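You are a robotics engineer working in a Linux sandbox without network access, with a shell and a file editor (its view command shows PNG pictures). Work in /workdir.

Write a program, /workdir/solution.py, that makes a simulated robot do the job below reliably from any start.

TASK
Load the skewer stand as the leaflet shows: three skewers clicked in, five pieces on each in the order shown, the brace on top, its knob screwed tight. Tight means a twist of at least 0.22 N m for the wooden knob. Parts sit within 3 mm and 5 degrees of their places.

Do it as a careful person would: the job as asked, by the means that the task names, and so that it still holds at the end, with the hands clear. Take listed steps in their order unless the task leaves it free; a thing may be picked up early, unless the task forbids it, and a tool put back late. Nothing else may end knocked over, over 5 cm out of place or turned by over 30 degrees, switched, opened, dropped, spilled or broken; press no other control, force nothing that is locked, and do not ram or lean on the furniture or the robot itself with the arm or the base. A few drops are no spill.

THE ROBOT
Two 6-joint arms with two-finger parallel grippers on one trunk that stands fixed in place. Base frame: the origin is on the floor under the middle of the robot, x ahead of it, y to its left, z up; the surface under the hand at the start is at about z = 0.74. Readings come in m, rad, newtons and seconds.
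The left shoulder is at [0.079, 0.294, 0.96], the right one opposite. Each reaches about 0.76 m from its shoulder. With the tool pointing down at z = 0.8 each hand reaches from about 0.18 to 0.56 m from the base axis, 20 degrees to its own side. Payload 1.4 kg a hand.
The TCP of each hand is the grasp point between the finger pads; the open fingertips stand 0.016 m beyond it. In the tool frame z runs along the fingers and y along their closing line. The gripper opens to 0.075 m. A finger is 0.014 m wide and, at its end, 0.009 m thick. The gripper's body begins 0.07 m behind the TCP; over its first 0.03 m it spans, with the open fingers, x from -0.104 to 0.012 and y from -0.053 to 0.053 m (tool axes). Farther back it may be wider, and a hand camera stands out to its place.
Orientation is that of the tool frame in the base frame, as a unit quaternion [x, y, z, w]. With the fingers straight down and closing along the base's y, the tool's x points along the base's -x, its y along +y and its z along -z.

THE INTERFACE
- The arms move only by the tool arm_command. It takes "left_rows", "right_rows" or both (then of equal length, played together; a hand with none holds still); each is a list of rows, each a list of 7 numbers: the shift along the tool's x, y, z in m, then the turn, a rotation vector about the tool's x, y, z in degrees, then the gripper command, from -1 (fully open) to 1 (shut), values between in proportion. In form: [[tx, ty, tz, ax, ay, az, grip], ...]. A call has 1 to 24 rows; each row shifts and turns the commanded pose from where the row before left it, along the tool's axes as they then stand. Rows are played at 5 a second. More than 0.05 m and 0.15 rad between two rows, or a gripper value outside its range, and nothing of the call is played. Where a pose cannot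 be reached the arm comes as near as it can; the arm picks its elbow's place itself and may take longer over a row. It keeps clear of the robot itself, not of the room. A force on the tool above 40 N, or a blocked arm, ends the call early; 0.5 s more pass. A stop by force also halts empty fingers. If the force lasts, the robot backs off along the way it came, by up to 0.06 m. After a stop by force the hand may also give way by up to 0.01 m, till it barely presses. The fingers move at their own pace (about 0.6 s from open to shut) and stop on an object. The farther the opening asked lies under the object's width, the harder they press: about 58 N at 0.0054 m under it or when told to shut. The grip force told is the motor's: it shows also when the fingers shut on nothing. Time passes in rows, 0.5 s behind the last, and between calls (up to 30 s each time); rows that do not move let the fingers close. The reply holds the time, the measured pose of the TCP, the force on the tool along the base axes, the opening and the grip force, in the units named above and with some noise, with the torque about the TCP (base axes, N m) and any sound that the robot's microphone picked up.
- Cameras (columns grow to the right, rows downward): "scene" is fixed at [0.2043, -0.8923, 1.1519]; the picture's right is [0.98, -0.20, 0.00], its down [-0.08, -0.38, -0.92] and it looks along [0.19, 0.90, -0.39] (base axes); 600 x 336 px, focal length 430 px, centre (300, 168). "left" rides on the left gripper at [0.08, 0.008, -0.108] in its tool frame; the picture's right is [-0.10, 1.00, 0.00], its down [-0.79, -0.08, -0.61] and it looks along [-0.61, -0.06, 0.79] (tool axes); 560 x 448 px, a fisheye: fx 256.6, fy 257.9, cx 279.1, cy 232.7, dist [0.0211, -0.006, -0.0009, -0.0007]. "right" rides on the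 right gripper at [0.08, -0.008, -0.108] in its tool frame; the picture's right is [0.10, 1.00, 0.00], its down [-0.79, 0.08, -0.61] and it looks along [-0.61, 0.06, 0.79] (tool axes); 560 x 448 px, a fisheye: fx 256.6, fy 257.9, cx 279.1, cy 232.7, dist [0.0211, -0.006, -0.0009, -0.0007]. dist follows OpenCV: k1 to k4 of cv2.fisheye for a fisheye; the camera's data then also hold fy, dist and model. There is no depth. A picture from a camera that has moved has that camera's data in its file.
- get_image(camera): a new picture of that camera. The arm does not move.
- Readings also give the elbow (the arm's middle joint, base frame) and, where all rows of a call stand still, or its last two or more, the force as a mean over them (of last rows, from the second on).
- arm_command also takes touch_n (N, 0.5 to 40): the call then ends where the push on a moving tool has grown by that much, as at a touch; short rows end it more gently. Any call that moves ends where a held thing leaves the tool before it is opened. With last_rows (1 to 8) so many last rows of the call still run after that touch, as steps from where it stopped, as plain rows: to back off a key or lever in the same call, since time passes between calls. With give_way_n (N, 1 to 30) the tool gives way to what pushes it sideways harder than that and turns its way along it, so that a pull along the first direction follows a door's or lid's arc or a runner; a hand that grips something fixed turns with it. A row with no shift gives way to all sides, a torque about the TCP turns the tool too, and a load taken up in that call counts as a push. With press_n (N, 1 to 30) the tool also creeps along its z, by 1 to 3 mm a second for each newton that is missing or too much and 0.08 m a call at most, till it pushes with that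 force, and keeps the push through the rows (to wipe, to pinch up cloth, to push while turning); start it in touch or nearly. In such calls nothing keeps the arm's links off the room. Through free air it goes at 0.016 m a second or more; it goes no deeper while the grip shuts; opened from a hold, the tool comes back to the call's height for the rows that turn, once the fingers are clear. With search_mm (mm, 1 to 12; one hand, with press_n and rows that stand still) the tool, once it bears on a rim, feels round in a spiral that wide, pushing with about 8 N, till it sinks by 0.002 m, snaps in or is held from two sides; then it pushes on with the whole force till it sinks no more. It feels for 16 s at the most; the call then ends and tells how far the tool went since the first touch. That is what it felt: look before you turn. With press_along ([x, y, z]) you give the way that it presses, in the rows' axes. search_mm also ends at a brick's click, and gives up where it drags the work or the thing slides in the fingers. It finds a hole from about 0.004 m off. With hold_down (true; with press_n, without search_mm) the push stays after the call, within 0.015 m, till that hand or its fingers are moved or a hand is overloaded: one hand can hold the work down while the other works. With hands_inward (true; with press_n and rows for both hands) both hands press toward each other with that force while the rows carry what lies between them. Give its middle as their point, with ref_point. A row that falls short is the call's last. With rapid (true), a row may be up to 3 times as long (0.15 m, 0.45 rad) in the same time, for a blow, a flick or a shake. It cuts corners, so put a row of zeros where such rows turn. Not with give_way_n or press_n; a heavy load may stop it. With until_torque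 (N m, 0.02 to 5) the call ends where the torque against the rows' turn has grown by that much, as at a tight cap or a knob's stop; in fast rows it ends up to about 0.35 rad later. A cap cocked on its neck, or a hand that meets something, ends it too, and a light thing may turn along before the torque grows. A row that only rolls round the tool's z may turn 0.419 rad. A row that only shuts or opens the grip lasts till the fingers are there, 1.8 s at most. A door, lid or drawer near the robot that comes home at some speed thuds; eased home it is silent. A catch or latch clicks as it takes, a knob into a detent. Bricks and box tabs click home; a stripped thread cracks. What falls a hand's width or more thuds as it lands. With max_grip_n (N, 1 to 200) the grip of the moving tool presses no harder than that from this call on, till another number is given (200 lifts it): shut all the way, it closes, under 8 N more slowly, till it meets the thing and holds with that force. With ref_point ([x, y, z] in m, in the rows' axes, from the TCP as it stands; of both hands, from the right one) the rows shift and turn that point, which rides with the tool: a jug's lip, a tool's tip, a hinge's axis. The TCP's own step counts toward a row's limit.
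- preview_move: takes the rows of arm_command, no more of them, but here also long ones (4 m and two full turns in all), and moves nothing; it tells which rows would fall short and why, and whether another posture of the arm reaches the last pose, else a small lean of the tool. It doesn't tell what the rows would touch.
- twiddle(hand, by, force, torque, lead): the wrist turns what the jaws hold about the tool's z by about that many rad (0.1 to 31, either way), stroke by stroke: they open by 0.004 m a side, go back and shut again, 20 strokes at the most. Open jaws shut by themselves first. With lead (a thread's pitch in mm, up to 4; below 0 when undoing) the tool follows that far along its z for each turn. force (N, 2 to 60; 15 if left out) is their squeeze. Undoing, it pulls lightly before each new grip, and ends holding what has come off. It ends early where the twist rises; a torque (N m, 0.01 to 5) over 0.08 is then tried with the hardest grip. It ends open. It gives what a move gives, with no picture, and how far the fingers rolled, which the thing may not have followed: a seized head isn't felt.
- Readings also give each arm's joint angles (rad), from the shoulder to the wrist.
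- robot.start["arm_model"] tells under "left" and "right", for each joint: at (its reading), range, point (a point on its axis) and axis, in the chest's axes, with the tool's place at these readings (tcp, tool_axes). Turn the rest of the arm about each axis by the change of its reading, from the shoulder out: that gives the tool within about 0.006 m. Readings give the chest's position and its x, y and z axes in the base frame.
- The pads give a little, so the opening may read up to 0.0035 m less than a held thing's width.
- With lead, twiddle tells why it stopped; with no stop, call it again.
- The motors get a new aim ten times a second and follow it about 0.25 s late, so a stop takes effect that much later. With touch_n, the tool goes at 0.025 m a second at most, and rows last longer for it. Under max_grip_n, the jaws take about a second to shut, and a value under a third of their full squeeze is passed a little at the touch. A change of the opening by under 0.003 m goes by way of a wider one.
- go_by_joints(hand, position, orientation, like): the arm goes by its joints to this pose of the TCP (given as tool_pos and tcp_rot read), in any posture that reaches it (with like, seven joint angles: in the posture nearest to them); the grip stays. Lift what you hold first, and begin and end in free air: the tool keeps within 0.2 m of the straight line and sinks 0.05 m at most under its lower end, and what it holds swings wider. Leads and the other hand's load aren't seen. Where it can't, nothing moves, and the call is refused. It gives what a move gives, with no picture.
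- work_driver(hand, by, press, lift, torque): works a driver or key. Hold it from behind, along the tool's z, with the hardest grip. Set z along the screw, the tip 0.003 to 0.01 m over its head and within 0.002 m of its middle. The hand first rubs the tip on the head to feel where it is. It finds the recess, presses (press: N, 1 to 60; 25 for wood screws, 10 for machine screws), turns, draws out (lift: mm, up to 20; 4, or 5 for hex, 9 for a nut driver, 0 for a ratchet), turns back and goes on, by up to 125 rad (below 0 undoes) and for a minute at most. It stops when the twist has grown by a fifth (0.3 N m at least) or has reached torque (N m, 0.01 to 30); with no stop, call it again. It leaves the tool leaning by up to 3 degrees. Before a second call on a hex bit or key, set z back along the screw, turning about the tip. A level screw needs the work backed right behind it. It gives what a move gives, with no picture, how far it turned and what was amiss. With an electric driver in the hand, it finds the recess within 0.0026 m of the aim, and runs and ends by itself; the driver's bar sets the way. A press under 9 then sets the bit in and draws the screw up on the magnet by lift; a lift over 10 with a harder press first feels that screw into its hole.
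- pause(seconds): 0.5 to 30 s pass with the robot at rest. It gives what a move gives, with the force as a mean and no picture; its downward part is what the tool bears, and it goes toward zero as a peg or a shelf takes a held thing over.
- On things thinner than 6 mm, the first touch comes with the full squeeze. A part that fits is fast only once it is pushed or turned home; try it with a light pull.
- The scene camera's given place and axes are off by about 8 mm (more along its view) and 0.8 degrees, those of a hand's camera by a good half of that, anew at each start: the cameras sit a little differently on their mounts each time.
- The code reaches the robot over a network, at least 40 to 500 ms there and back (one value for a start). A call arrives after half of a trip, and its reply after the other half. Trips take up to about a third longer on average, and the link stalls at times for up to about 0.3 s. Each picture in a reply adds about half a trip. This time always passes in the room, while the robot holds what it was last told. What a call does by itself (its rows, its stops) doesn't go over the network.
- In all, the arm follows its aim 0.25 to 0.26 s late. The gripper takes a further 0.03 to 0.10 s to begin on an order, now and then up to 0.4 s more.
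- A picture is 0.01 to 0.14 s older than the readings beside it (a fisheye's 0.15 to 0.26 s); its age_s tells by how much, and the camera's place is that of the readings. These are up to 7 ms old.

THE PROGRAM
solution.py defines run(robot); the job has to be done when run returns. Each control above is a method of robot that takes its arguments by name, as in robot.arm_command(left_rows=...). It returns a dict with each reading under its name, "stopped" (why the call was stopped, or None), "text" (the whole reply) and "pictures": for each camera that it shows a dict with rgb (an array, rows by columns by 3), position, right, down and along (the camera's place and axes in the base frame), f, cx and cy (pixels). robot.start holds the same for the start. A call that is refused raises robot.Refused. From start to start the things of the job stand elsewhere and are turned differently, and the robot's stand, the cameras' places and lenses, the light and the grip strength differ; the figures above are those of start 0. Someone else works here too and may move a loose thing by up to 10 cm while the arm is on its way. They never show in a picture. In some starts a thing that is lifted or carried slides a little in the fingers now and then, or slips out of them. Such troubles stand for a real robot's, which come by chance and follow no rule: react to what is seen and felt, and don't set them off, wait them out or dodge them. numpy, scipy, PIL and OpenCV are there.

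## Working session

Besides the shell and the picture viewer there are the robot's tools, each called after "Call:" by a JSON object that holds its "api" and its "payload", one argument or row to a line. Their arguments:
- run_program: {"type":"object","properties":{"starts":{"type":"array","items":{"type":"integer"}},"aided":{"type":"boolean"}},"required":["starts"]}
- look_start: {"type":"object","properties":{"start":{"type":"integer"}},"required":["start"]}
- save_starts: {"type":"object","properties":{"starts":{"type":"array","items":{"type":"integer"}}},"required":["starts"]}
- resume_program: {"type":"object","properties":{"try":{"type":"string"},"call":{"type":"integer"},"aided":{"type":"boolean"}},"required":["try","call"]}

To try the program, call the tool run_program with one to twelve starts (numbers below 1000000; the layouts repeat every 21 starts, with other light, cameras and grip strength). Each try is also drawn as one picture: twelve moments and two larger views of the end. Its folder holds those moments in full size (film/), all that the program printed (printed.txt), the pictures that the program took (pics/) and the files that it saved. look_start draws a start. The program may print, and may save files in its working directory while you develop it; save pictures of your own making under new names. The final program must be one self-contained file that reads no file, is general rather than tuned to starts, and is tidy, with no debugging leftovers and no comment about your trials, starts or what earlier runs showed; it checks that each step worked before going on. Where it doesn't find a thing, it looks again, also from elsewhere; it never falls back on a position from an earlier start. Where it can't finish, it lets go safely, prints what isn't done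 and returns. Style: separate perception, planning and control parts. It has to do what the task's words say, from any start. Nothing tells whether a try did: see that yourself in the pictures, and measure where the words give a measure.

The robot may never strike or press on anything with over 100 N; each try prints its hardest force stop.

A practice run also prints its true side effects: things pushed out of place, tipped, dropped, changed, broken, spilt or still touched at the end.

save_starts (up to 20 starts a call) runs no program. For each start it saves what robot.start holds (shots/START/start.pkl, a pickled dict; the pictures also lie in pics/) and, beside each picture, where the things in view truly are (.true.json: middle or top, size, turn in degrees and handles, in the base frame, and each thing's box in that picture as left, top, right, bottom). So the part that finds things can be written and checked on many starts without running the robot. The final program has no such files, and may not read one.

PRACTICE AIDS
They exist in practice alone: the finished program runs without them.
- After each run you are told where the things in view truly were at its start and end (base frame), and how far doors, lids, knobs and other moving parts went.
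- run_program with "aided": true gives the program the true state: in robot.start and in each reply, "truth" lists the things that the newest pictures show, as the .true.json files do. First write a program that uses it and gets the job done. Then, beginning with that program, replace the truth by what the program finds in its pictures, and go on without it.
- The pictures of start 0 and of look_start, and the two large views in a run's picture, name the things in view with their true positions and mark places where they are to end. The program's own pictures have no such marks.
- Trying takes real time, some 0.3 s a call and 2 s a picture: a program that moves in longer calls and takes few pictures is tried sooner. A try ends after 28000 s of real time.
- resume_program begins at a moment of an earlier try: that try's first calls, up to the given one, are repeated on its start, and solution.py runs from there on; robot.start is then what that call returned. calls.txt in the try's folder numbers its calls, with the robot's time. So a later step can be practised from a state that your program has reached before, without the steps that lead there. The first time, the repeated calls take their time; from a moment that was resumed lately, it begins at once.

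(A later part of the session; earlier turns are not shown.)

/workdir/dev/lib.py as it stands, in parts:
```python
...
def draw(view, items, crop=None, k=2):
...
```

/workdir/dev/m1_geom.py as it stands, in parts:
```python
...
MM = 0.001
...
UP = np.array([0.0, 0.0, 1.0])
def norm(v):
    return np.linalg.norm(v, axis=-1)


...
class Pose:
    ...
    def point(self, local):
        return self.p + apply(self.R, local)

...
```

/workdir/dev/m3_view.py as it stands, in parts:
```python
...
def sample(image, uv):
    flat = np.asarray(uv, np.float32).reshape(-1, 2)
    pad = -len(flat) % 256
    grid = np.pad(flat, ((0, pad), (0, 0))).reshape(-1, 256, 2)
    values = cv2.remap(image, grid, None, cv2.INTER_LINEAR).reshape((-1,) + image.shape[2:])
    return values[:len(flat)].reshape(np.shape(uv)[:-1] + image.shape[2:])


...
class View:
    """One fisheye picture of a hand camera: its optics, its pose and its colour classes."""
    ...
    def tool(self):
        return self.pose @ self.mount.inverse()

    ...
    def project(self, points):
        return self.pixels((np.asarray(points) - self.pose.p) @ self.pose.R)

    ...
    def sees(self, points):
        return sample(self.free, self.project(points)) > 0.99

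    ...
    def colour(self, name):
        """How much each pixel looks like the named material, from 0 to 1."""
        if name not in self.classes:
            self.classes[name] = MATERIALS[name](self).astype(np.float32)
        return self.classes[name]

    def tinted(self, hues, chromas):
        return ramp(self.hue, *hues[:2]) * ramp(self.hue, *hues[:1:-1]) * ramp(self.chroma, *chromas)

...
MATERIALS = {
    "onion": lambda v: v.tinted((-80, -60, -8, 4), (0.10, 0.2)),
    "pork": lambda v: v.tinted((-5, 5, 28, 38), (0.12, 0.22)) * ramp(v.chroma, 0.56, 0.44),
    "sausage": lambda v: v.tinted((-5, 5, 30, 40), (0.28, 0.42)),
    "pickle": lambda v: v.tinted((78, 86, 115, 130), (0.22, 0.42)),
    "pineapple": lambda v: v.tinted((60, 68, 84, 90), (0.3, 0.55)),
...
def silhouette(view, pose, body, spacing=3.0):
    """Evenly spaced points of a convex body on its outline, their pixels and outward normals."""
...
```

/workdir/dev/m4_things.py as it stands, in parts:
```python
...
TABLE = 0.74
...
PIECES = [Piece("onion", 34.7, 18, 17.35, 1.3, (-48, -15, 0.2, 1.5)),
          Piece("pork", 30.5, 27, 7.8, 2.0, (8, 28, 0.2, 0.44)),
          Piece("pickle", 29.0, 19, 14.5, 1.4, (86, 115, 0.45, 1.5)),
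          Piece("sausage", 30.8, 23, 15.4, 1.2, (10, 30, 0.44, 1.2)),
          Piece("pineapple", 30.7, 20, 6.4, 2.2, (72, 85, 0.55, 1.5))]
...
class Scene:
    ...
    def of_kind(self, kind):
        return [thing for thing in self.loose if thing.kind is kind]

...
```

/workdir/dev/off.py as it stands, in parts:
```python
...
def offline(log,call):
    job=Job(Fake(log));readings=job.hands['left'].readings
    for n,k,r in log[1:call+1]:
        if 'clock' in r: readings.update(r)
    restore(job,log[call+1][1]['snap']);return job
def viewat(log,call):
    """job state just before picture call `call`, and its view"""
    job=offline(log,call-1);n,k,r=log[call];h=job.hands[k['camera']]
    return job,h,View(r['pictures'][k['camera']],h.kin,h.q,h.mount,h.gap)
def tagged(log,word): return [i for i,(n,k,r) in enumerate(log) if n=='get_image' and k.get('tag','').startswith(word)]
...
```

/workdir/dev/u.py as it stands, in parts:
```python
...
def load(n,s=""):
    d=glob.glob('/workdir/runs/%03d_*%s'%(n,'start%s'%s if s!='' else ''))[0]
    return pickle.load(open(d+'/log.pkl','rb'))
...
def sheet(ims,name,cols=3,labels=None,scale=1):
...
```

View /workdir/runs/033_start46/film.png

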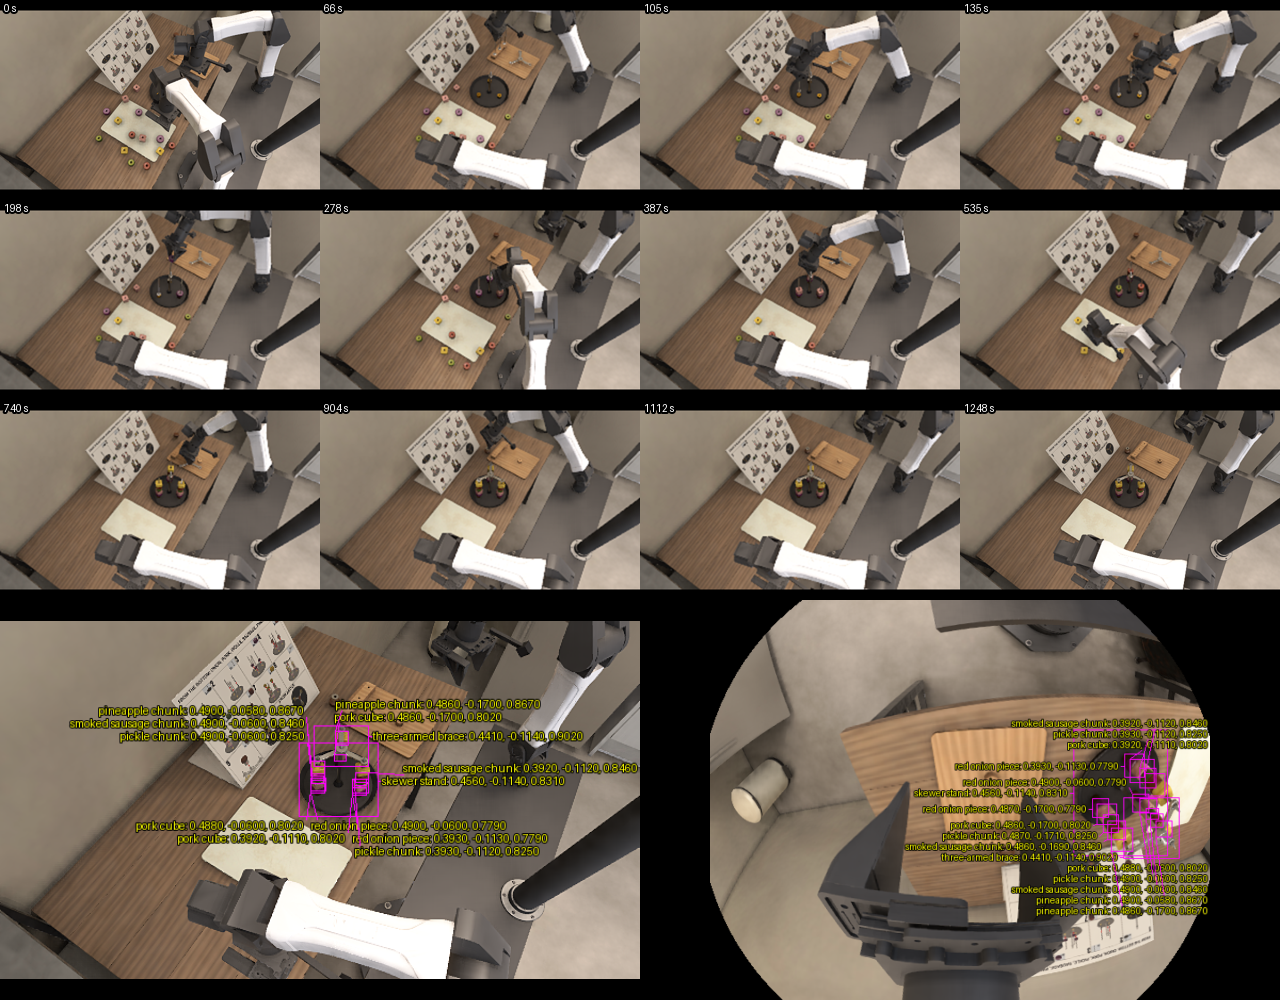

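```bash
cd /workdir/dev; sed -n 403,452p ../runs/033_start46/printed.txt | cut -c1-200; cat t64.py; cat off.py; cat u.py; cat lib.py
```

```text
[473 764s] knob right [ 628.33 -505.95  765.45] to [ 458.72 -112.15  944.  ] cost 0.63 tilt 38 hold 38
    ways ['1: 0.82', '57: 0.63', '176: 0.19', '174: 0.37']
    examine [-5.19 -0.84  0.82] tilt 1 agree 0.82
    at [0.57 0.57 1.97] [ 0.13 -0.87  0.  ] agree 0.81 short [3.38 1.05 1.48]
    gap 33.2 held [-1.5   0.15  2.13]
    > 485 stopped in row 8 (right hand): the held thing left the tool; the commanded pose is now the measured one
Setback with the knob: it slipped out of the jaws
    follow stand [-0.49 -0.05  0.  ] [0.41, 0.27, 0.27, 0.29, 0.4, 0.4, 0.4, 0.29, 0.28, 0.28, 0.27]
    new knob [ 604.29 -366.77  766.34] tilt 0 score 0.53 4
search 511 12 {'skewer': 0, 'onion': 0, 'pork': 0, 'pickle': 0, 'sausage': 0, 'pineapple': 0, 'brace': 0, 'knob': 1}
[511 816s] knob right [ 604.29 -366.77  766.34] to [ 458.57 -112.31  943.99] cost 0.30 tilt 25 hold 25
    ways ['4: 0.36', '178: 0.82', '178: 0.81', '67: 0.47']
    examine [  9.15  -1.69 -19.78] tilt 178 agree 0.82
Setback with the knob: it lies otherwise than it seemed
[513 841s] knob right [ 613.44 -368.46  746.55] to [ 278.27 -131.88  758.08] cost 3.33 tilt 44 hold -44
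    gone knob [ 613.44 -368.46  746.55]
Setback with the knob: it isn't where it was
Setback with the knob: it isn't to be seen
    follow stand [-0.85  0.73 -0.  ] [0.46, 0.31, 0.32, 0.37, 0.46, 0.46, 0.46, 0.34, 0.33, 0.32, 0.31]
    new knob [ 603.06 -362.81  767.05] tilt 0 score 0.76 1
search 540 11 {'skewer': 0, 'onion': 0, 'pork': 0, 'pickle': 0, 'sausage': 0, 'pineapple': 0, 'brace': 0, 'knob': 1}
[540 878s] knob right [ 603.06 -362.81  767.05] to [ 458.15 -111.71  943.98] cost 1.30 tilt 25 hold 25
    ways ['8: 0.36', '179: 0.79', '179: 0.77', '67: 0.30']
    examine [ 11.53  -5.82 -20.39] tilt 179 agree 0.79
Setback with the knob: it lies otherwise than it seemed
[542 904s] knob right [ 614.59 -368.63  746.66] to [ 278.27 -131.88  758.08] cost 3.00 tilt 44 hold -44
    gone knob [ 614.59 -368.63  746.66]
Setback with the knob: it isn't where it was
Setback with the knob: it isn't to be seen
    follow stand [-0.3 -0.4 -0. ] [0.44, 0.32, 0.32, 0.35, 0.44, 0.44, 0.44, 0.34, 0.33, 0.32, 0.32]
    new knob [236.21 635.72 766.24] tilt 0 score 0.77 1
search 571 12 {'skewer': 0, 'onion': 0, 'pork': 0, 'pickle': 0, 'sausage': 0, 'pineapple': 0, 'brace': 0, 'knob': 1}
[571 942s] knob left [236.21 635.72 766.24] to [ 458.53 -112.57  943.98] cost 1.76 tilt 50 hold 50
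    > 572 stopped in row 21 (left hand): the force on the tool passed its limit at 47 N (the readings are from after the
Setback with the knob: stopped in row 21 (left hand): the force on the tool passed its limit at 47 N (the readings are from after the stop); the commanded pose is now the measured one
[572 973s] knob left [236.21 635.72 766.24] to [ 458.53 -112.57  943.98] cost 1.76 tilt 50 hold 50
    > 573 stopped in row 4 (left hand): the force on the tool passed its limit at 47 N (the readings are from after the 
Setback with the knob: stopped in row 4 (left hand): the force on the tool passed its limit at 47 N (the readings are from after the stop); the commanded pose is now the measured one
[573 974s] knob left [236.21 635.72 766.24] to [ 458.53 -112.57  943.98] cost 3.04 tilt 50 hold 50
    > 574 stopped in row 4 (left hand): the force on the tool passed its limit at 56 N (the readings are from after the 
Setback with the knob: stopped in row 4 (left hand): the force on the tool passed its limit at 56 N (the readings are from after the stop); the commanded pose is now the measured one
[574 976s] knob left [236.21 635.72 766.24] to [ 458.53 -112.57  943.98] cost 4.04 tilt 50 hold 50
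    > 575 stopped in row 3 (left hand): the force on the tool passed its limit at 72 N (the readings are from after the 
Setback with the knob: stopped in row 3 (left hand): the force on the tool passed its limit at 72 N (the readings are from after the stop); the commanded pose is now the measured one
[575 977s] knob left [236.21 635.72 766.24] to [383.27 158.27 777.  ] cost 0.36 tilt 0 hold -0
    gone knob [236.21 635.72 766.24]
Setback with the knob: it isn't where it was
Setback with the knob: it isn't to be seen
    follow stand [0.2  0.01 0.  ] [0.42, 0.26, 0.27, 0.28, 0.42, 0.42, 0.42, 0.29, 0.27, 0.27, 0.26]
    new knob [ 604.87 -366.61  759.5 ] tilt 61 score 0.53 4
from off import *
import sys
ims=[]
for run,start,calls in eval(sys.argv[1]):
  log=load(run,start)
  for c in calls:
    c=min(tagged(log,'hover'),key=lambda i:abs(i-c))
    job,h,v=viewat(log,c);S=job.scene;kind=KINDS_[log[c][1]['tag'].split()[1]]
    t=min(S.of_kind(kind),key=lambda t:norm(t.pose.p-h.tool.point([0,0,.06])))
    old=t.pose;S.examine(v,t)
    print(c,old.p/MM,t.pose.p/MM,'lowest',(t.pose.points(kind.body)[:,2].min()-TABLE)/MM,'tool tilt %.0f'%(angle_between(h.tool.axis,-UP)/DEG))
    u=v.project(t.pose.p)
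    ims.append(draw(v,[(silhouette(v,old,kind.body)[1],(0,255,0))]+overlay(v,t.pose,kind.close_up(v,t.pose)),(*u,55),4))
sheet(ims,'a',3)
# offline job from a log: job=offline(log, call)
from lib import *
exec(compile(open('/workdir/dev/rec.py').read(),'rec.py','exec'))
class Fake:
    def __init__(s,log): s.start=log[0][2]; s.tag=''
def offline(log,call):
    job=Job(Fake(log));readings=job.hands['left'].readings
    for n,k,r in log[1:call+1]:
        if 'clock' in r: readings.update(r)
    restore(job,log[call+1][1]['snap']);return job
def viewat(log,call):
    """job state just before picture call `call`, and its view"""
    job=offline(log,call-1);n,k,r=log[call];h=job.hands[k['camera']]
    return job,h,View(r['pictures'][k['camera']],h.kin,h.q,h.mount,h.gap)
def tagged(log,word): return [i for i,(n,k,r) in enumerate(log) if n=='get_image' and k.get('tag','').startswith(word)]
np.set_printoptions(suppress=True,precision=3,linewidth=200)
enc,dec=_enc,_dec
def cached(s):
    import pickle
    d,e=pickle.load(open('/workdir/dev/cache/scene_%d.pkl'%s,'rb'));S=Scene.__new__(Scene);S.__dict__={'tried':[],**_dec(d)}
    K,M=setup(load(7,0))
    for k in K: K[k].error=e[k]
    return K,S
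import pickle,glob,cv2,numpy as np
def load(n,s=""):
    d=glob.glob('/workdir/runs/%03d_*%s'%(n,'start%s'%s if s!='' else ''))[0]
    return pickle.load(open(d+'/log.pkl','rb'))
def pics(log):
    out=[];st=dict(log[0][2])
    for n,k,r in log[1:]:
        if n=='get_image':
            p=dict(r['pictures'][k['camera']]);p['tag']=k.get('tag');p['side']=k['camera'];p['state']=dict(st);p['truth']=r.get('truth');out.append(p)
        elif 'clock' in r: st.update(r)
    return out
def sheet(ims,name,cols=3,labels=None,scale=1):
    ims=[np.ascontiguousarray(i[...,::-1]) for i in ims]
    if scale!=1: ims=[cv2.resize(i,None,fx=scale,fy=scale,interpolation=cv2.INTER_CUBIC if scale>1 else cv2.INTER_AREA) for i in ims]
    H=max(i.shape[0] for i in ims);W=max(i.shape[1] for i in ims)
    ims=[cv2.copyMakeBorder(i,0,H-i.shape[0],0,W-i.shape[1],0) for i in ims]
    if labels:
        for i,l in zip(ims,labels): cv2.putText(i,str(l),(3,16),0,0.55,(0,255,255),1,cv2.LINE_AA)
    while len(ims)%cols: ims.append(ims[0]*0)
    cv2.imwrite(f'/workdir/v/{name}.png',np.vstack([np.hstack(ims[i:i+cols]) for i in range(0,len(ims),cols)]))
import glob as _g
for _f in sorted(_g.glob('/workdir/dev/m[0-9]*.py')): exec(compile(open(_f).read(),_f,'exec'))
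from u import *
import time
np.set_printoptions(suppress=True,precision=3,linewidth=200)
def setup(log):
    st=log[0][2];K={s:Kinematics(st['arm_model'][s],np.array(st['chest position'])) for s in ('left','right')};M={}
    for s in K:
        M[s]=Pose(st[s+'_tool_pos'],Rotation.from_quat(st[s+'_tcp_rot']).as_matrix()).inverse()@camera_pose(st['pictures'][s])
    return K,M
def mkview(p,K,M):
    s=p['side'];q=np.array(p['state'][s+'_joint angles'])[K[s].joints]
    v=View(p,K[s],q,M[s],p['state'][s+'_finger_gap']);v.side=s;v.tag=p.get('tag');v.truth=p.get('truth');return v
def draw(view, items, crop=None, k=2):
    im = cv2.resize(view.image.astype(np.uint8), None, fx=k, fy=k, interpolation=cv2.INTER_CUBIC)
    for uv, col in items:
        for u in np.atleast_2d(uv):
            if np.all(np.abs(u)<5000): cv2.circle(im, (int((u[0] + .5) * k), int((u[1] + .5) * k)), 1 if k>1 else 0, col, -1)
    if crop is not None:
        x, y, r = [int(c * k) for c in crop]; im = cv2.getRectSubPix(im, (2 * r, 2 * r), (x, y))
    else: im=im[:350*k]
    return im
def overlay(v,pose,parts,reach=2):
    P,e,n,ok=trace(v,pose,parts,reach)
    return [(v.project(pose.points(P)),(0,255,255)),(e[ok],(255,0,0))]
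def calibrated(log,n=99):
    K,M=setup(log);P=pics(log)
    for sd in K:
        V=[mkview(p,K,M) for p in P[:n] if p['side']==sd and p['state'][sd+'_finger_gap']>0.07]
        if V: M[sd]=fit_mount(V[:6])
    V=[mkview(p,K,M) for p in P[:n]]
    res=calibrate(V)
    return K,M,res,V+[mkview(p,K,M) for p in P[n:]]
```

```bash
cd /workdir/dev; cat > t70.py <<'E'
from off import *
log=load(33,46)
ims=[];lab=[]
for c in tagged(log,'hover knob')[1:3]+[i for i in tagged(log,'hover knob') if i>574][:1]:
    job,h,v=viewat(log,c)
    ims.append(v.image.astype(np.uint8));lab.append(c)
for c in tagged(log,'search'):
    if 543<c<572:
        job,h,v=viewat(log,c)
        if v.sees(np.array([.236,.636,.76])): ims.append(draw(v,[(v.project([.236,.636,.76])+np.array([[8,0],[-8,0],[0,8],[0,-8]]),(255,0,0))],k=1));lab.append(c)
sheet(ims[:6],'a',3,lab)
print(lab)
for c in range(571,577):
    r=log[c][2]
    if 'clock' in r: print(c,r['left_tool_pos'],r['left_contact_force'],r['left_elbow'])
E
python t70.py
```

```text
[513, 515, 577, 565, 569]
572 [0.2957, 0.5465, 0.8359] [-0.1, -1.4, 0.6] [0.1673, 0.3714, 1.2032]
573 [0.2976, 0.5495, 0.8365] [0.6, -0.6, 0.0] [0.167, 0.3712, 1.201]
574 [0.3027, 0.5405, 0.8399] [-1.0, -0.8, 0.5] [0.1356, 0.3486, 1.2159]
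575 [0.3052, 0.5381, 0.8392] [-2.5, 0.0, -0.4] [0.1183, 0.3362, 1.2177]
576 [0.3213, 0.5523, 0.8674] [20.0, -24.4, 10.9] [0.1676, 0.4505, 1.1688]
```

View /workdir/v/a.png

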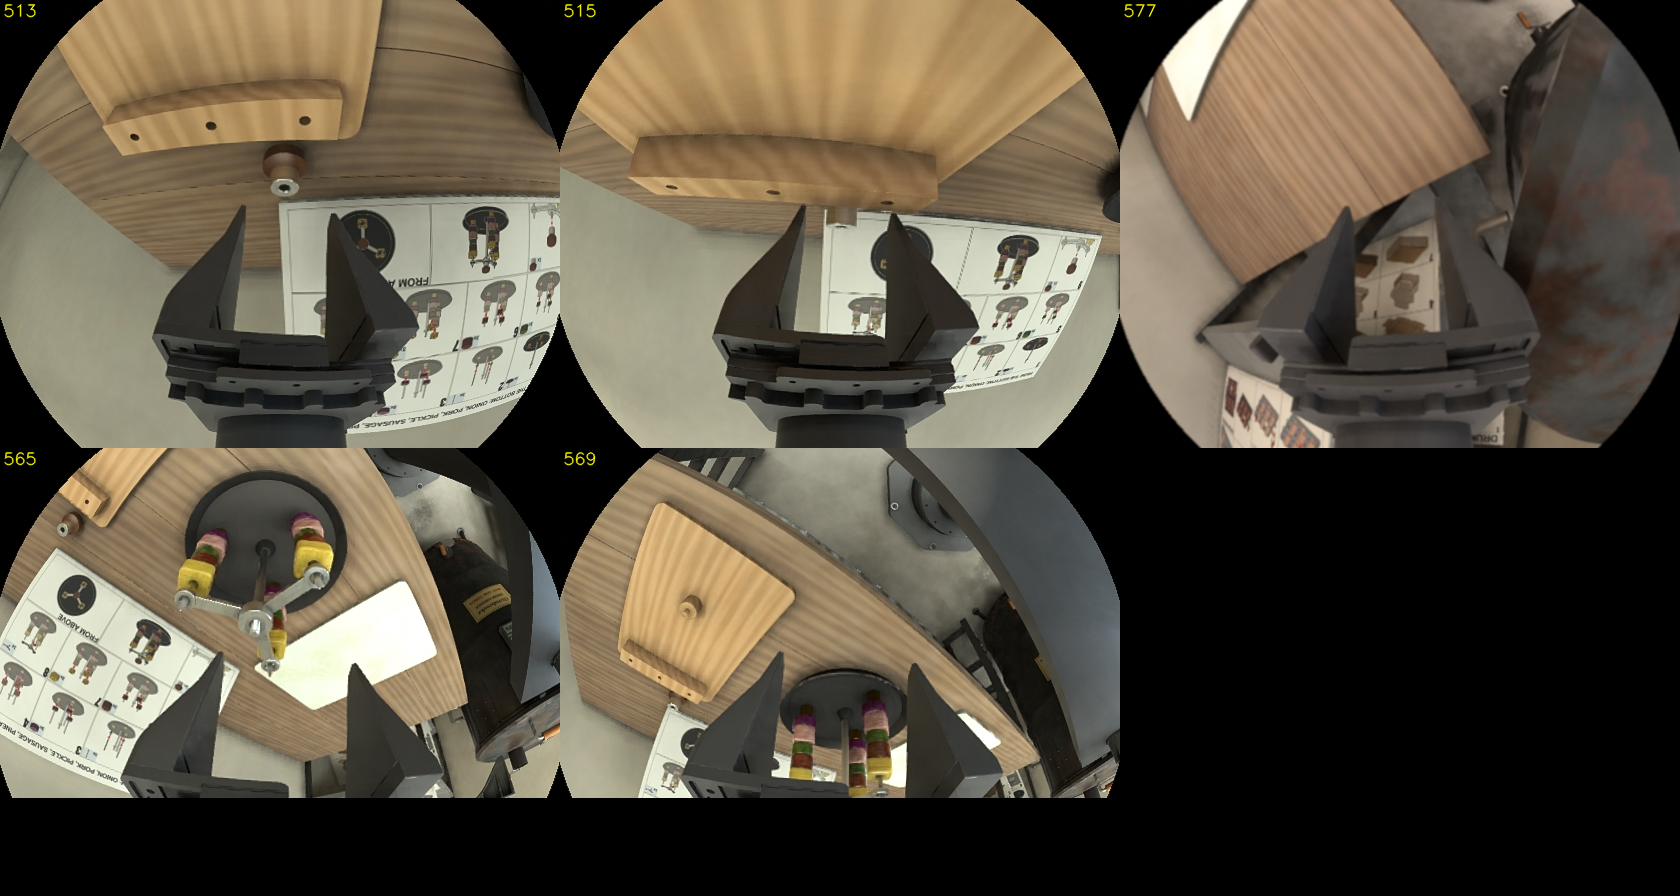

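```bash
cd /workdir/dev; cat > t71.py <<'E'
from off import *
ims=[];lab=[]
for run,s in [(33,46),(33,211),(33,213),(33,218),(31,57),(31,62),(20,44),(20,56)]:
    log=load(run,s)
    calls=[i for i,(n,k,r) in enumerate(log) if n=='get_image']
    first=min(i for i,(n,k,r) in enumerate(log) if k.get('snap') and k['snap']['scene'])
    job=offline(log,first)
    calls=[c for c in calls if c<first][-12:]
    V=[]
    for c in calls:
        n,k,r=log[c];h=job.hands[k['camera']];q=k['snap']['hands'][k['camera']]['q']
        V.append(View(r['pictures'][k['camera']],h.kin,q,h.mount,0.075))
    step=0.004
    flat=np.mgrid[0.0:1.1:step,-0.9:0.9:step].transpose(1,2,0);grid=np.dstack([flat,np.full(flat.shape[:2],TABLE)])
    tot,W=0,1e-9
    for v in V:
        uv,sight=v.project(grid),grid-v.pose.p
        w=(sample(v.free,uv)>0.99)*(sight[...,2]/norm(sight)**2)**6
        tot=tot+sample(v.image,uv)*w[...,None];W=W+w
    im=(tot/W[...,None]).astype(np.uint8)
    for x in np.arange(0.1,1.1,0.1): im[int(x/step),::6]=(0,255,255)
    for y in np.arange(-0.8,0.9,0.1): im[::6,int((y+.9)/step)]=(0,255,255) if abs(y)>0.01 else (255,0,0)
    ims.append(im[::-1,::-1]);lab.append('%d (%d)'%(s,s%21))
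sheet(ims,'a',3,lab)
E
python t71.py
```

```text
(no output)
```

View /workdir/v/a.png

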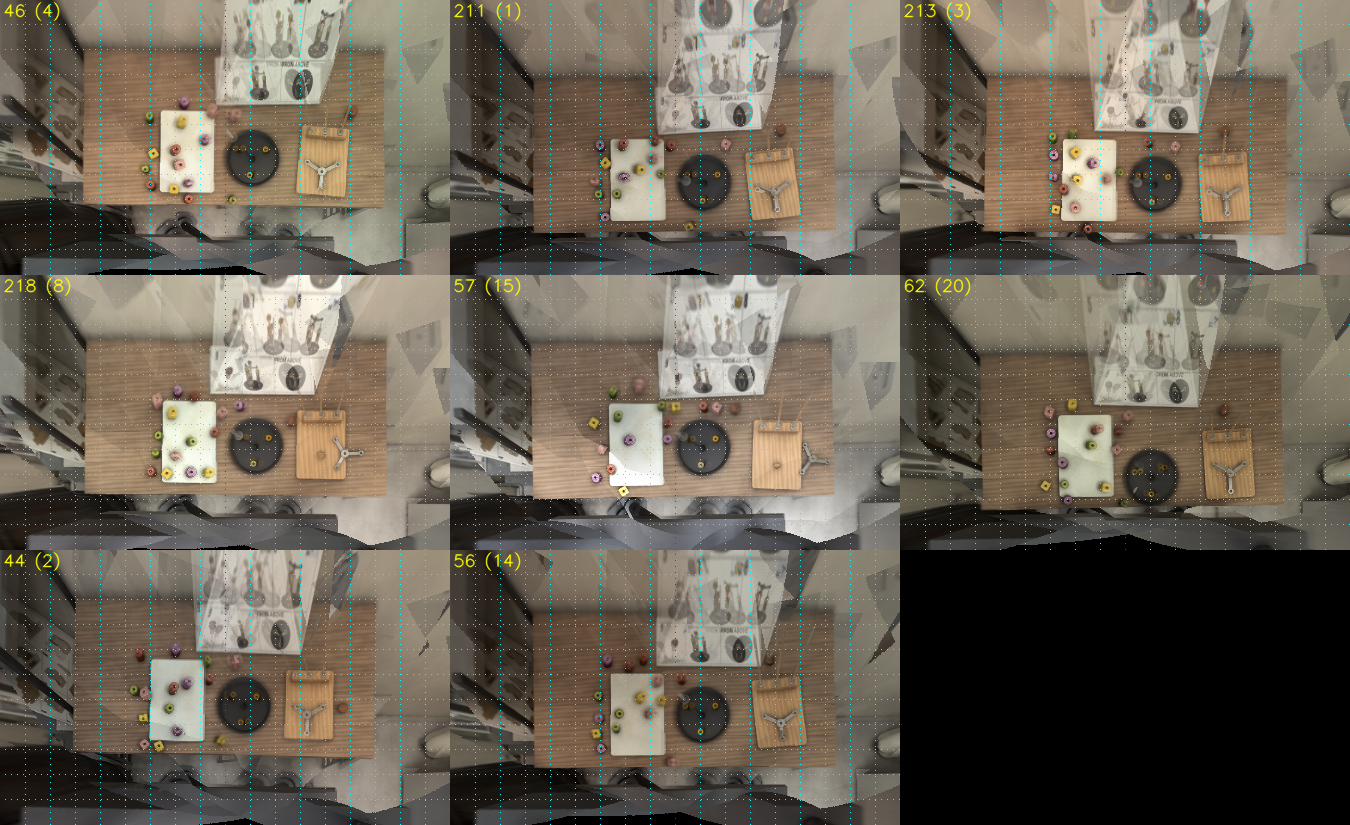

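```bash
cd /workdir/dev; sed -n 114,122p ../runs/033_start211/printed.txt | cut -c1-200;  sed -n 139,147p ../runs/033_start211/printed.txt | cut -c1-200; sed -n 164,170p ../runs/033_start211/printed.txt | cut -c1-200; sed -n 315,371p ../runs/033_start213/printed.txt | grep -v " new \|follow" | cut -c1-200; cat > t72.py <<'E'
from off import *
import sys
ims=[];lab=[]
for run,s,calls in eval(sys.argv[1]):
    log=load(run,s);P=[i for i,(n,k,r) in enumerate(log) if n=='get_image']
    for c in calls:
        c=min(i for i in P if i>=c)
        job,h,v=viewat(log,c);items=[]
        for t in job.scene.loose:
            if t.kind.skin and norm(t.pose.p-v.pose.p)<0.3: items.append((silhouette(v,t.pose,t.kind.body)[1],(0,255,255)))
        ims.append(draw(v,items,k=1));lab.append('%d %d %s'%(s,c,log[c][1]['tag']))
sheet(ims,'a',3,lab)
E
python t72.py "[(33,211,[123,129,132]),(33,213,[331,358,385,411,439,444])]"
```

```text
[122 212s] onion left [228.52 273.85 750.35] to [395.   -64.48 840.5 ] cost 2.26 tilt 20 hold -20
    ways ['4: 0.74', '16: 0.55', '4: 0.76', '77: 0.55']
    examine [-1.84 -1.81 -2.76] tilt 4 agree 0.74
    > 128 stopped in row 4 (left hand): the force on the tool changed by as much as was asked; the commanded pose now li
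    at [-0.89 -1.77 -6.88] [-3.61  0.05 -0.28] agree 0.58 short [-3.85 -1.18 14.39]
    > 131 stopped in row 3 (left hand): the force on the tool changed by as much as was asked; the commanded pose now li
    at [-0.32 -1.57 -2.68] [-4.43 -0.46 -1.09] agree 0.57 short [-3.28  0.3  16.34]
Setback with the onion: the jaws don't get round it
Setback with the onion: there is no way to take it
[158 260s] onion left [227.87 273.97 750.68] to [394.53 -64.35 840.5 ] cost 2.19 tilt 20 hold -20
    ways ['3: 0.75', '3: 0.76', '3: 0.76', '89: 0.57']
    examine [-1.69 -1.4  -2.86] tilt 3 agree 0.75
    > 163 stopped in row 4 (left hand): the force on the tool changed by as much as was asked; the commanded pose now li
    at [ 0.51 -3.03 -8.34] [-4.12 -0.94  1.09] agree 0.59 short [-3.99 -2.09 15.65]
    > 167 stopped in row 3 (left hand): the force on the tool changed by as much as was asked; the commanded pose now li
    at [ 0.42 -1.63 -1.93] [-3.68 -0.23  1.43] agree 0.51 short [-1.87  0.44 16.06]
Setback with the onion: the jaws don't get round it
Setback with the onion: there is no way to take it
[194 336s] onion left [227.23 275.71 749.34] to [394.35 -64.61 840.51] cost 3.43 tilt 20 hold -20
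    ways ['3: 0.66', '4: 0.66', '7: 0.67', '88: 0.48']
    examine [-2.13  2.11 -2.13] tilt 3 agree 0.66
    at [ 0.41 -0.01 -5.99] [-1.9  -2.1   0.45] agree 0.57 short [-0.05 -2.28 -1.09]
    gap 34.2 held [-1.02 -0.45 -1.29]
    in hand [-0.04  0.18 -2.56] [-1.5  -9.9  12.78] agree 0.64
    stand [ 0.8  -3.75  2.4 ] [-1.05 -0.33  0.08] agree 0.86
[330 615s] sausage left [185.6  153.38 752.89] to [391.93 -68.05 850.  ] cost 1.54 tilt 30 hold -30
    ways ['2: 0.29', '1: 0.29', '24: 0.24', '92: 0.37']
    examine [ 0.42 -1.18 -2.12] tilt 1 agree 0.29
    looks ['sausage'] (np.float32(10.4897585), np.float32(0.519466))
Setback with the sausage: it isn't where it was
Setback with the sausage: it isn't to be seen
search 357 12 {'skewer': 0, 'onion': 0, 'pork': 0, 'pickle': 0, 'sausage': 1, 'pineapple': 3, 'brace': 1, 'knob': 1}
[357 655s] sausage left [185.31 153.49 752.82] to [391.9  -67.75 850.  ] cost 1.60 tilt 30 hold -30
    ways ['2: 0.21', '1: 0.32', '9: 0.34', '92: 0.38']
    examine [ 6.61 -2.52  2.42] tilt 92 agree 0.38
Setback with the sausage: it lies otherwise than it seemed
Setback with the sausage: there is no way to take it
search 384 12 {'skewer': 0, 'onion': 0, 'pork': 0, 'pickle': 0, 'sausage': 1, 'pineapple': 3, 'brace': 1, 'knob': 1}
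[384 713s] sausage left [185.11 156.31 751.67] to [392.17 -67.89 850.  ] cost 3.90 tilt 30 hold -30
    ways ['1: 0.27', '26: 0.27', '92: 0.36', '2: 0.29']
    examine [-5.59  3.    3.62] tilt 92 agree 0.36
Setback with the sausage: it lies otherwise than it seemed
Setback with the sausage: there is no way to take it
search 410 11 {'skewer': 0, 'onion': 0, 'pork': 0, 'pickle': 0, 'sausage': 1, 'pineapple': 3, 'brace': 1, 'knob': 1}
[410 774s] sausage left [185.84 153.29 753.96] to [273.72 153.72 761.5 ] cost 3.89 tilt 30 hold -30
    ways ['2: 0.23', '4: 0.24', '91: 0.27', '20: 0.09']
    examine [ 3.63  5.16 -1.93] tilt 2 agree 0.23
    looks ['sausage'] (np.float32(16.354595), np.float32(0.46643436))
Setback with the sausage: it isn't where it was
Setback with the sausage: it isn't to be seen
search 438 12 {'skewer': 0, 'onion': 0, 'pork': 0, 'pickle': 0, 'sausage': 1, 'pineapple': 3, 'brace': 1, 'knob': 1}
[438 835s] sausage left [185.38 153.85 752.69] to [273.72  83.72 761.5 ] cost 3.47 tilt 20 hold -20
    ways ['1: 0.73', '2: 0.38', '3: 0.21', '87: 0.48']
    examine [-0.13 -3.69 -1.53] tilt 1 agree 0.73
    at [ 2.99 -3.06 -2.71] [-3.95 -0.63  0.8 ] agree 0.63 short [-2.44 -1.38  0.84]
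    gap 30.3 held [-2.14 -1.39  0.51]
    in hand [ 1.44 -0.39 -1.5 ] [-2.18 -3.17 -1.  ] agree 0.80
    set down [-0.61  1.16  2.89]
```

View /workdir/v/a.png

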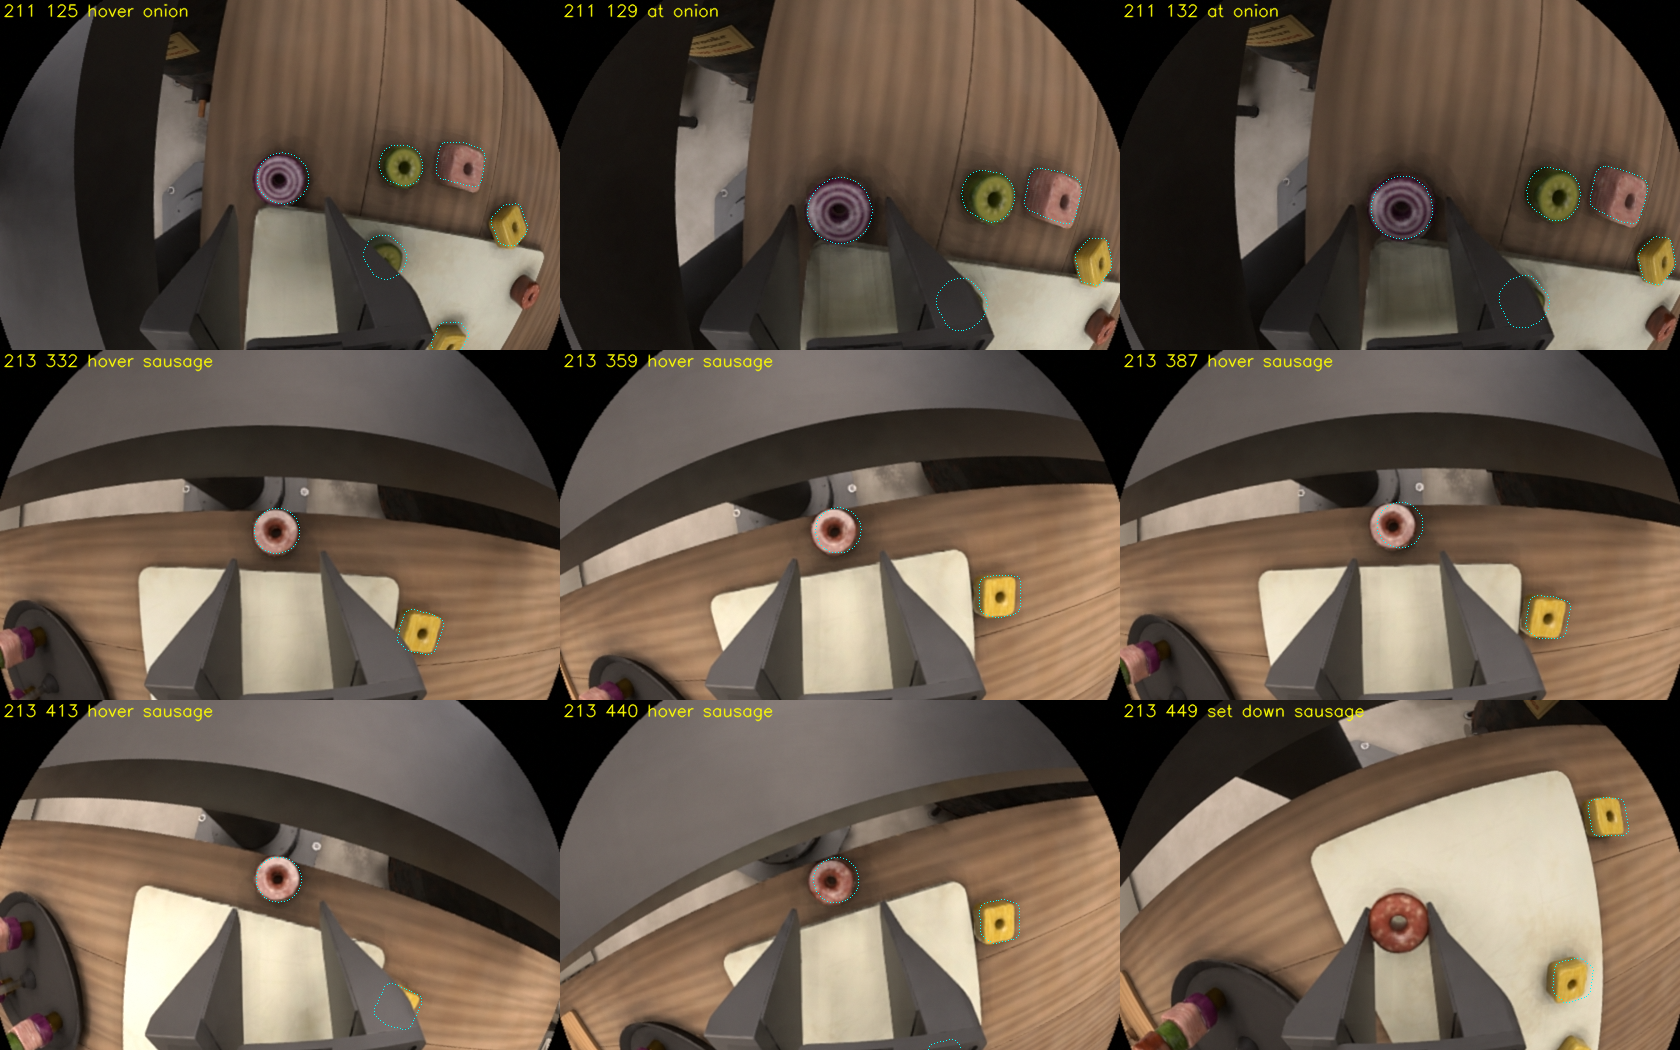

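```bash
cd /workdir/dev; sed -n 140,310p m3_view.py; cat > t73.py <<'E'
from off import *
import sys
run,s,a,b=map(int,sys.argv[1:5])
log=load(run,s)
for c in range(a,b+1):
    n,k,r=log[c]
    if 'clock' not in r or n=='get_image': print(c,n,k.get('tag'));continue
    side='left' if 'left_rows' in k else 'right';job=offline(log,c);h=job.hands[side]
    print(c,side,len(k[side+'_rows']),{x:y for x,y in k.items() if x in('touch_n','max_grip_n')},'tip',(h.tool.point([0,0,.015])-TABLE*UP)/MM,'F',r[side+'_contact_force'],'M',r[side+'_moment'],'q',h.q,'gap %.1f'%(h.gap/MM),(r['stopped'] or '')[:30])
E
python t73.py 33 211 124 133
```

```text
    "pickle": lambda v: v.tinted((78, 86, 115, 130), (0.22, 0.42)),
    "pineapple": lambda v: v.tinted((60, 68, 84, 90), (0.3, 0.55)),
    "brass": lambda v: v.tinted((50, 62, 86, 95), (0.3, 0.7)),
    "dark": lambda v: ramp(v.chroma, 0.24, 0.12) * ramp(v.light, 0.55, 0.3),
    "steel": lambda v: ramp(v.chroma, 0.25, 0.13) * ramp(v.light, -0.1, 0.2),
    "white": lambda v: ramp(v.chroma, 0.24, 0.16) * ramp(v.light, 0.6, 0.9),
    "wood": light_wood,
    "knob": lambda v: v.tinted((22, 28, 42, 47), (0.3, 0.4)),
    "shade": lambda v: -v.light,
}


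def lathe(*profile, corners=36):
    """Points on a body of revolution given as (radius, height) pairs in mm."""
    circle = heading(np.arange(corners) * 2 * np.pi / corners)
    return np.vstack([radius * circle + height * UP for radius, height in profile]) * MM


def slab(length, width, corner, *profile):
    """Points on a box with rounded corners; profile gives (inset, height) pairs, all in mm."""
    angles = (np.arange(4)[:, None] + np.linspace(0, 1, 7)).ravel() * np.pi / 2
    centres = np.repeat([[1, 1, 0], [-1, 1, 0], [-1, -1, 0], [1, -1, 0]], 7, 0) * [length / 2 - corner,
                                                                                width / 2 - corner, 0]
    return np.vstack([centres + (corner - inset) * heading(angles) + height * UP for inset, height in profile]) * MM


# A convex part of a thing. Only its outline above floor counts; with no material, any edge will do.
Part = collections.namedtuple("Part", "material body floor", defaults=[-1.0])


def silhouette(view, pose, body, spacing=3.0):
    """Evenly spaced points of a convex body on its outline, their pixels and outward normals."""
    eye = pose.inverse() @ view.pose
    sight = body - eye.p
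    along = unit(sight.mean(0))
    across = unit(np.cross(along, eye.R[:, 1]))
    flat = sight @ np.stack([across, np.cross(along, across)], 1) / np.maximum(sight @ along, 1e-3)[:, None]
    first = body[cv2.convexHull((flat * 1000).astype(np.float32), returnPoints=False)[:, 0]]
    loop = np.vstack([first, first[:1]])
    into_camera = eye.inverse()
    run = np.r_[0, np.cumsum(norm(np.diff(view.pixels(into_camera.points(loop)), axis=0)) + 1e-9)]
    at = np.linspace(0, run[-1], int(np.clip(run[-1] / spacing, 16, 140)), endpoint=False) + 1e-3
    points, ahead = (np.stack([np.interp(s, run, c) for c in loop.T], 1) for s in (at, at + 0.01))
    uv = view.pixels(into_camera.points(points))
    normal = unit((view.pixels(into_camera.points(ahead)) - uv)[:, ::-1] * [1, -1])
    return points, uv, normal * np.sign(np.sum(normal * (uv - uv.mean(0))))


def find_edges(view, material, uv, normal, reach):
    """Where the material ends along each normal, to a fraction of a pixel, and whether it does."""
    steps = np.arange(-reach - 3, reach + 3.01, 0.5)
    line = uv[:, None] + normal[:, None] * steps[:, None]
    k = np.arange(6, len(steps) - 6)
    if material:
        total = np.cumsum(np.pad(sample(view.colour(material), line), ((0, 0), (1, 0))), 1)
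        drop = (total[:, k] - total[:, k - 6] - total[:, k + 7] + total[:, k + 1]) / 6
    else:
        level = np.log(sample(view.image, line) + 20)
        drop = np.tanh(2.5 * norm(level[:, k - 2] - level[:, k + 2]))
    best = np.argmax(drop - 0.25 * (steps[k] / reach) ** 2, 1)
    found, offset = drop[np.arange(len(uv)), best] > 0.3, steps[k][best]
    for _ in range(2):
        across = offset[:, None] + np.arange(-3, 3.01, 0.5)
        rgb = sample(view.image, uv[:, None] + normal[:, None] * across[..., None])
        inner, outer = rgb[:, :3].mean(1), rgb[:, -3:].mean(1)
        contrast = np.sum((inner - outer) ** 2, 1) + 1e-6
        share = np.einsum("nsc,nc->ns", rgb[:, 2:-2] - outer[:, None], inner - outer) / contrast[:, None]
        offset = offset + np.clip(np.clip(share, 0, 1).sum(1) * 0.5 - 2.25, -1, 1) * (contrast > 100)
    return uv + normal * offset[:, None], found


def trace(view, pose, parts, reach):
    """Matches a thing's outline to the picture: its points, their edges, normals and which were found."""
    outlines = [silhouette(view, pose, part.body) for part in parts]
    heights = [part.body.mean(0) @ pose.R[2] for part in parts]
    matches = []
    for part, height, (points, uv, normal) in zip(parts, heights, outlines):
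        shown = (sample(view.free, uv + 1.5 * normal) > 0.99) & (points[:, 2] > part.floor)
        for other, above, (_, rim, _) in zip(parts, heights, outlines):
            if other is not part and (above > height or other.material and other.material == part.material):
                rim = rim.astype(np.float32)
                shown &= [cv2.pointPolygonTest(rim, tuple(map(float, p)), False) < 0 for p in uv + 2 * normal]
        edge, found = find_edges(view, part.material, uv, normal, reach)
        matches.append((points[shown], edge[shown], normal[shown], found[shown]))
    return [np.concatenate(column) for column in zip(*matches)]


def descend(misses, x, reach, edges):
    """Robust Gauss-Newton steps on x, whose prior is the unit normal; the first misses are in pixels."""
    for softness in (reach, reach / 2, reach / 4):
        miss = misses(x)
        slope = np.stack([misses(x + step) - miss for step in np.eye(len(x)) * 1e-4], 1) * 1e4
        weight = np.ones(len(miss))
        weight[:edges] = 1 / (1 + (miss[:edges] / softness) ** 2) / max(0.6, reach / 3) ** 2
        information = slope.T @ (slope * weight[:, None]) + np.eye(len(x))
        x = x - np.linalg.solve(information, slope.T @ (weight * miss) + x)
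    return x, information


class Fit:
    """The parameters x of place(x) that lay a thing's outline on its edges in the views.

    spread is how far x is expected to lie from zero. support counts the outline points that lie on
    edges, agreement is their share of those in sight, and doubt the standard deviation of x.
    """

    def __init__(self, views, parts, place, spread, reaches=(5, 3, 2), start=0.0):
        spread = np.asarray(spread, float)
        scaled = start / spread
        for reach in reaches:
            matches = [trace(view, place(scaled * spread), parts, reach) for view in views]
            found = np.concatenate([match[3] for match in matches])

            def misses(y):
                pose = place(y * spread)
                return np.concatenate([np.sum((view.project(pose.points(points)) - edge) * normal, 1)
                                       for view, (points, edge, normal, _) in zip(views, matches)])[found]

            scaled, information = descend(misses, scaled, reach, found.sum())
        self.x, self.pose = scaled * spread, place(scaled * spread)
        self.support = float(np.sum(np.exp(-(misses(scaled) / 1.2) ** 2)))
        self.agreement = self.support / max(len(found), 12)
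        self.doubt = np.sqrt(np.diag(np.linalg.inv(information))) * spread


def fit_pose(views, parts, pose, spread, reaches=(5, 3, 2)):
    """Fits a thing near pose; spread is (level shift, height, tilt, turn about the vertical)."""
    return Fit(views, parts, pose.nudged, np.array(spread)[[0, 0, 1, 2, 2, 3]], reaches)


def track(view, parts, pose, frame, spread, glossy):
    """Refits a thing close to the camera; spread is how far it may have shifted and turned in frame.

    Its colour tells where it is across the line of sight. Gloss breaks up colours, so its size, which
    tells the distance, is taken from plain edges, and so is the tilt of a glossy thing.
    """
    def place(x):
        return frame @ Pose(x[:3], turn(x[3:])) @ frame.inverse() @ pose

    sight = np.r_[unit(pose.p - view.pose.p) @ frame.R, 0, 0, 0]
    across = np.eye(6) - np.outer(sight, sight)
    rough = Fit([view], parts[:1] + [part for part in parts[1:] if part.material], lambda x: place(across @ x),
                np.r_[[5 * MM] * 3, [0.1 * DEG] * 2 if glossy else spread[3:5], spread[5]], (10, 4))
    fit = Fit([view], [part._replace(material=None) for part in parts], place, spread, (3, 2, 2), across @ rough.x)
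    fit.agreement = min(fit.agreement, 2 * rough.agreement)
    return fit


def fit_mount(views):
    """Where the camera truly sits on the hand, from the outline of the open fingers."""
    counts = [5, 6, 4, 1, 1, 5, 4, 7]
    rim = np.array([(a + (b - a) * (i + 0.5) / n, b - a)
                    for a, b, n in zip(FINGER_OUTLINE, FINGER_OUTLINE[1:], counts) for i in range(n)])
    view, mirror = views[0], np.array([1, -1, 1])
    points = rim[:, 0] + [0, view.gap / 2, 0]
    points = view.mount.inverse().points(np.vstack([points, points * mirror]))
    ahead = points + 0.01 * np.vstack([rim[:, 1], -rim[:, 1] * mirror]) @ view.mount.R
    normal = unit((view.pixels(ahead) - view.pixels(points))[:, ::-1] * [1, -1])
    shifts = np.mgrid[-12:13, -12:13, -21:22:3].reshape(3, -1).T * MM
    uv = view.pixels(points - shifts[:, None])
    score = sum(np.clip(sample(v.light, uv + 1.5 * normal) - sample(v.light, uv - 1.5 * normal), -0.1, 0.3).mean(1)
                for v in views)
    shift = shifts[score.argmax()]
    for reach in (3, 2):
        edges = [find_edges(v, "shade", view.pixels(points - shift), normal, reach) for v in views]
        shift = least_squares(lambda s: np.concatenate([np.sum((view.pixels(points - s) - edge) * normal, 1)[found]
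                                                        for edge, found in edges]),
                              shift, loss="cauchy", f_scale=0.5, x_scale=MM).x
    return Pose(view.mount.point(shift), view.mount.R)

124 left 14 {} tip [229.878 261.084  55.721] F [-0.1, 0.8, 0.5] M [-0.03, -0.01, 0.03] q [ 0.627  0.314  2.36   0.738  1.801 -0.78 ] gap 49.1 
125 get_image hover onion
126 left 5 {} tip [226.151 268.857  26.941] F [-0.9, 0.5, 0.8] M [-0.03, 0.0, -0.03] q [ 0.602  0.408  2.405  0.602  1.805 -0.766] gap 49.1 
127 left 2 {} tip [228.33  267.209  26.118] F [-1.0, -0.6, 0.6] M [-0.04, -0.02, 0.03] q [ 0.604  0.407  2.405  0.592  1.805 -0.771] gap 49.1 
128 left 4 {'touch_n': 12} tip [226.517 273.416  13.925] F [0.2, -0.7, 0.7] M [0.02, 0.04, 0.0] q [ 0.588  0.449  2.428  0.529  1.812 -0.784] gap 49.1 stopped in row 4 (left hand): 
129 get_image at onion
130 left 3 {} tip [226.429 268.579  18.397] F [0.1, -0.9, 0.1] M [0.0, -0.03, 0.02] q [ 0.571  0.396  2.442  0.534  1.766 -0.815] gap 49.1 
131 left 4 {'touch_n': 12} tip [224.881 271.672  12.86 ] F [-0.4, 0.5, -0.1] M [0.03, -0.01, 0.0] q [ 0.565  0.414  2.456  0.503  1.77  -0.82 ] gap 49.1 stopped in row 3 (left hand): 
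132 get_image at onion
133 left 6 {} tip [230.629 258.58   59.368] F [-0.4, -0.1, -0.7] M [0.0, -0.04, -0.02] q [ 0.599  0.272  2.365  0.74   1.763 -0.785] gap 49.1 
```

```bash
cd /workdir/dev; cat > t74.py <<'E'
from off import *
log=load(33,213);ims=[]
MATERIALS['meat']=lambda v: v.tinted((-15,-3,30,40),(0.05,0.12))
for c in (332,359,413,440):
    job,h,v=viewat(log,c);t=job.scene.of_kind(PIECES[3])[0];u=v.project(t.pose.p).astype(int)
    cr=lambda a:np.ascontiguousarray(a[u[1]-40:u[1]+40,u[0]-40:u[0]+40])
    g=lambda a:np.repeat(np.clip(cr(a)*255,0,255).astype(np.uint8)[...,None],3,2)
    ims+=[cr(v.image).astype(np.uint8),g(v.colour('sausage')),g(v.colour('pork')),g(v.colour('meat')),g(v.chroma*2),g((v.hue+30)/120)]
sheet(ims,'a',6,scale=3)
E
python t74.py
```

```text
(no output)
```

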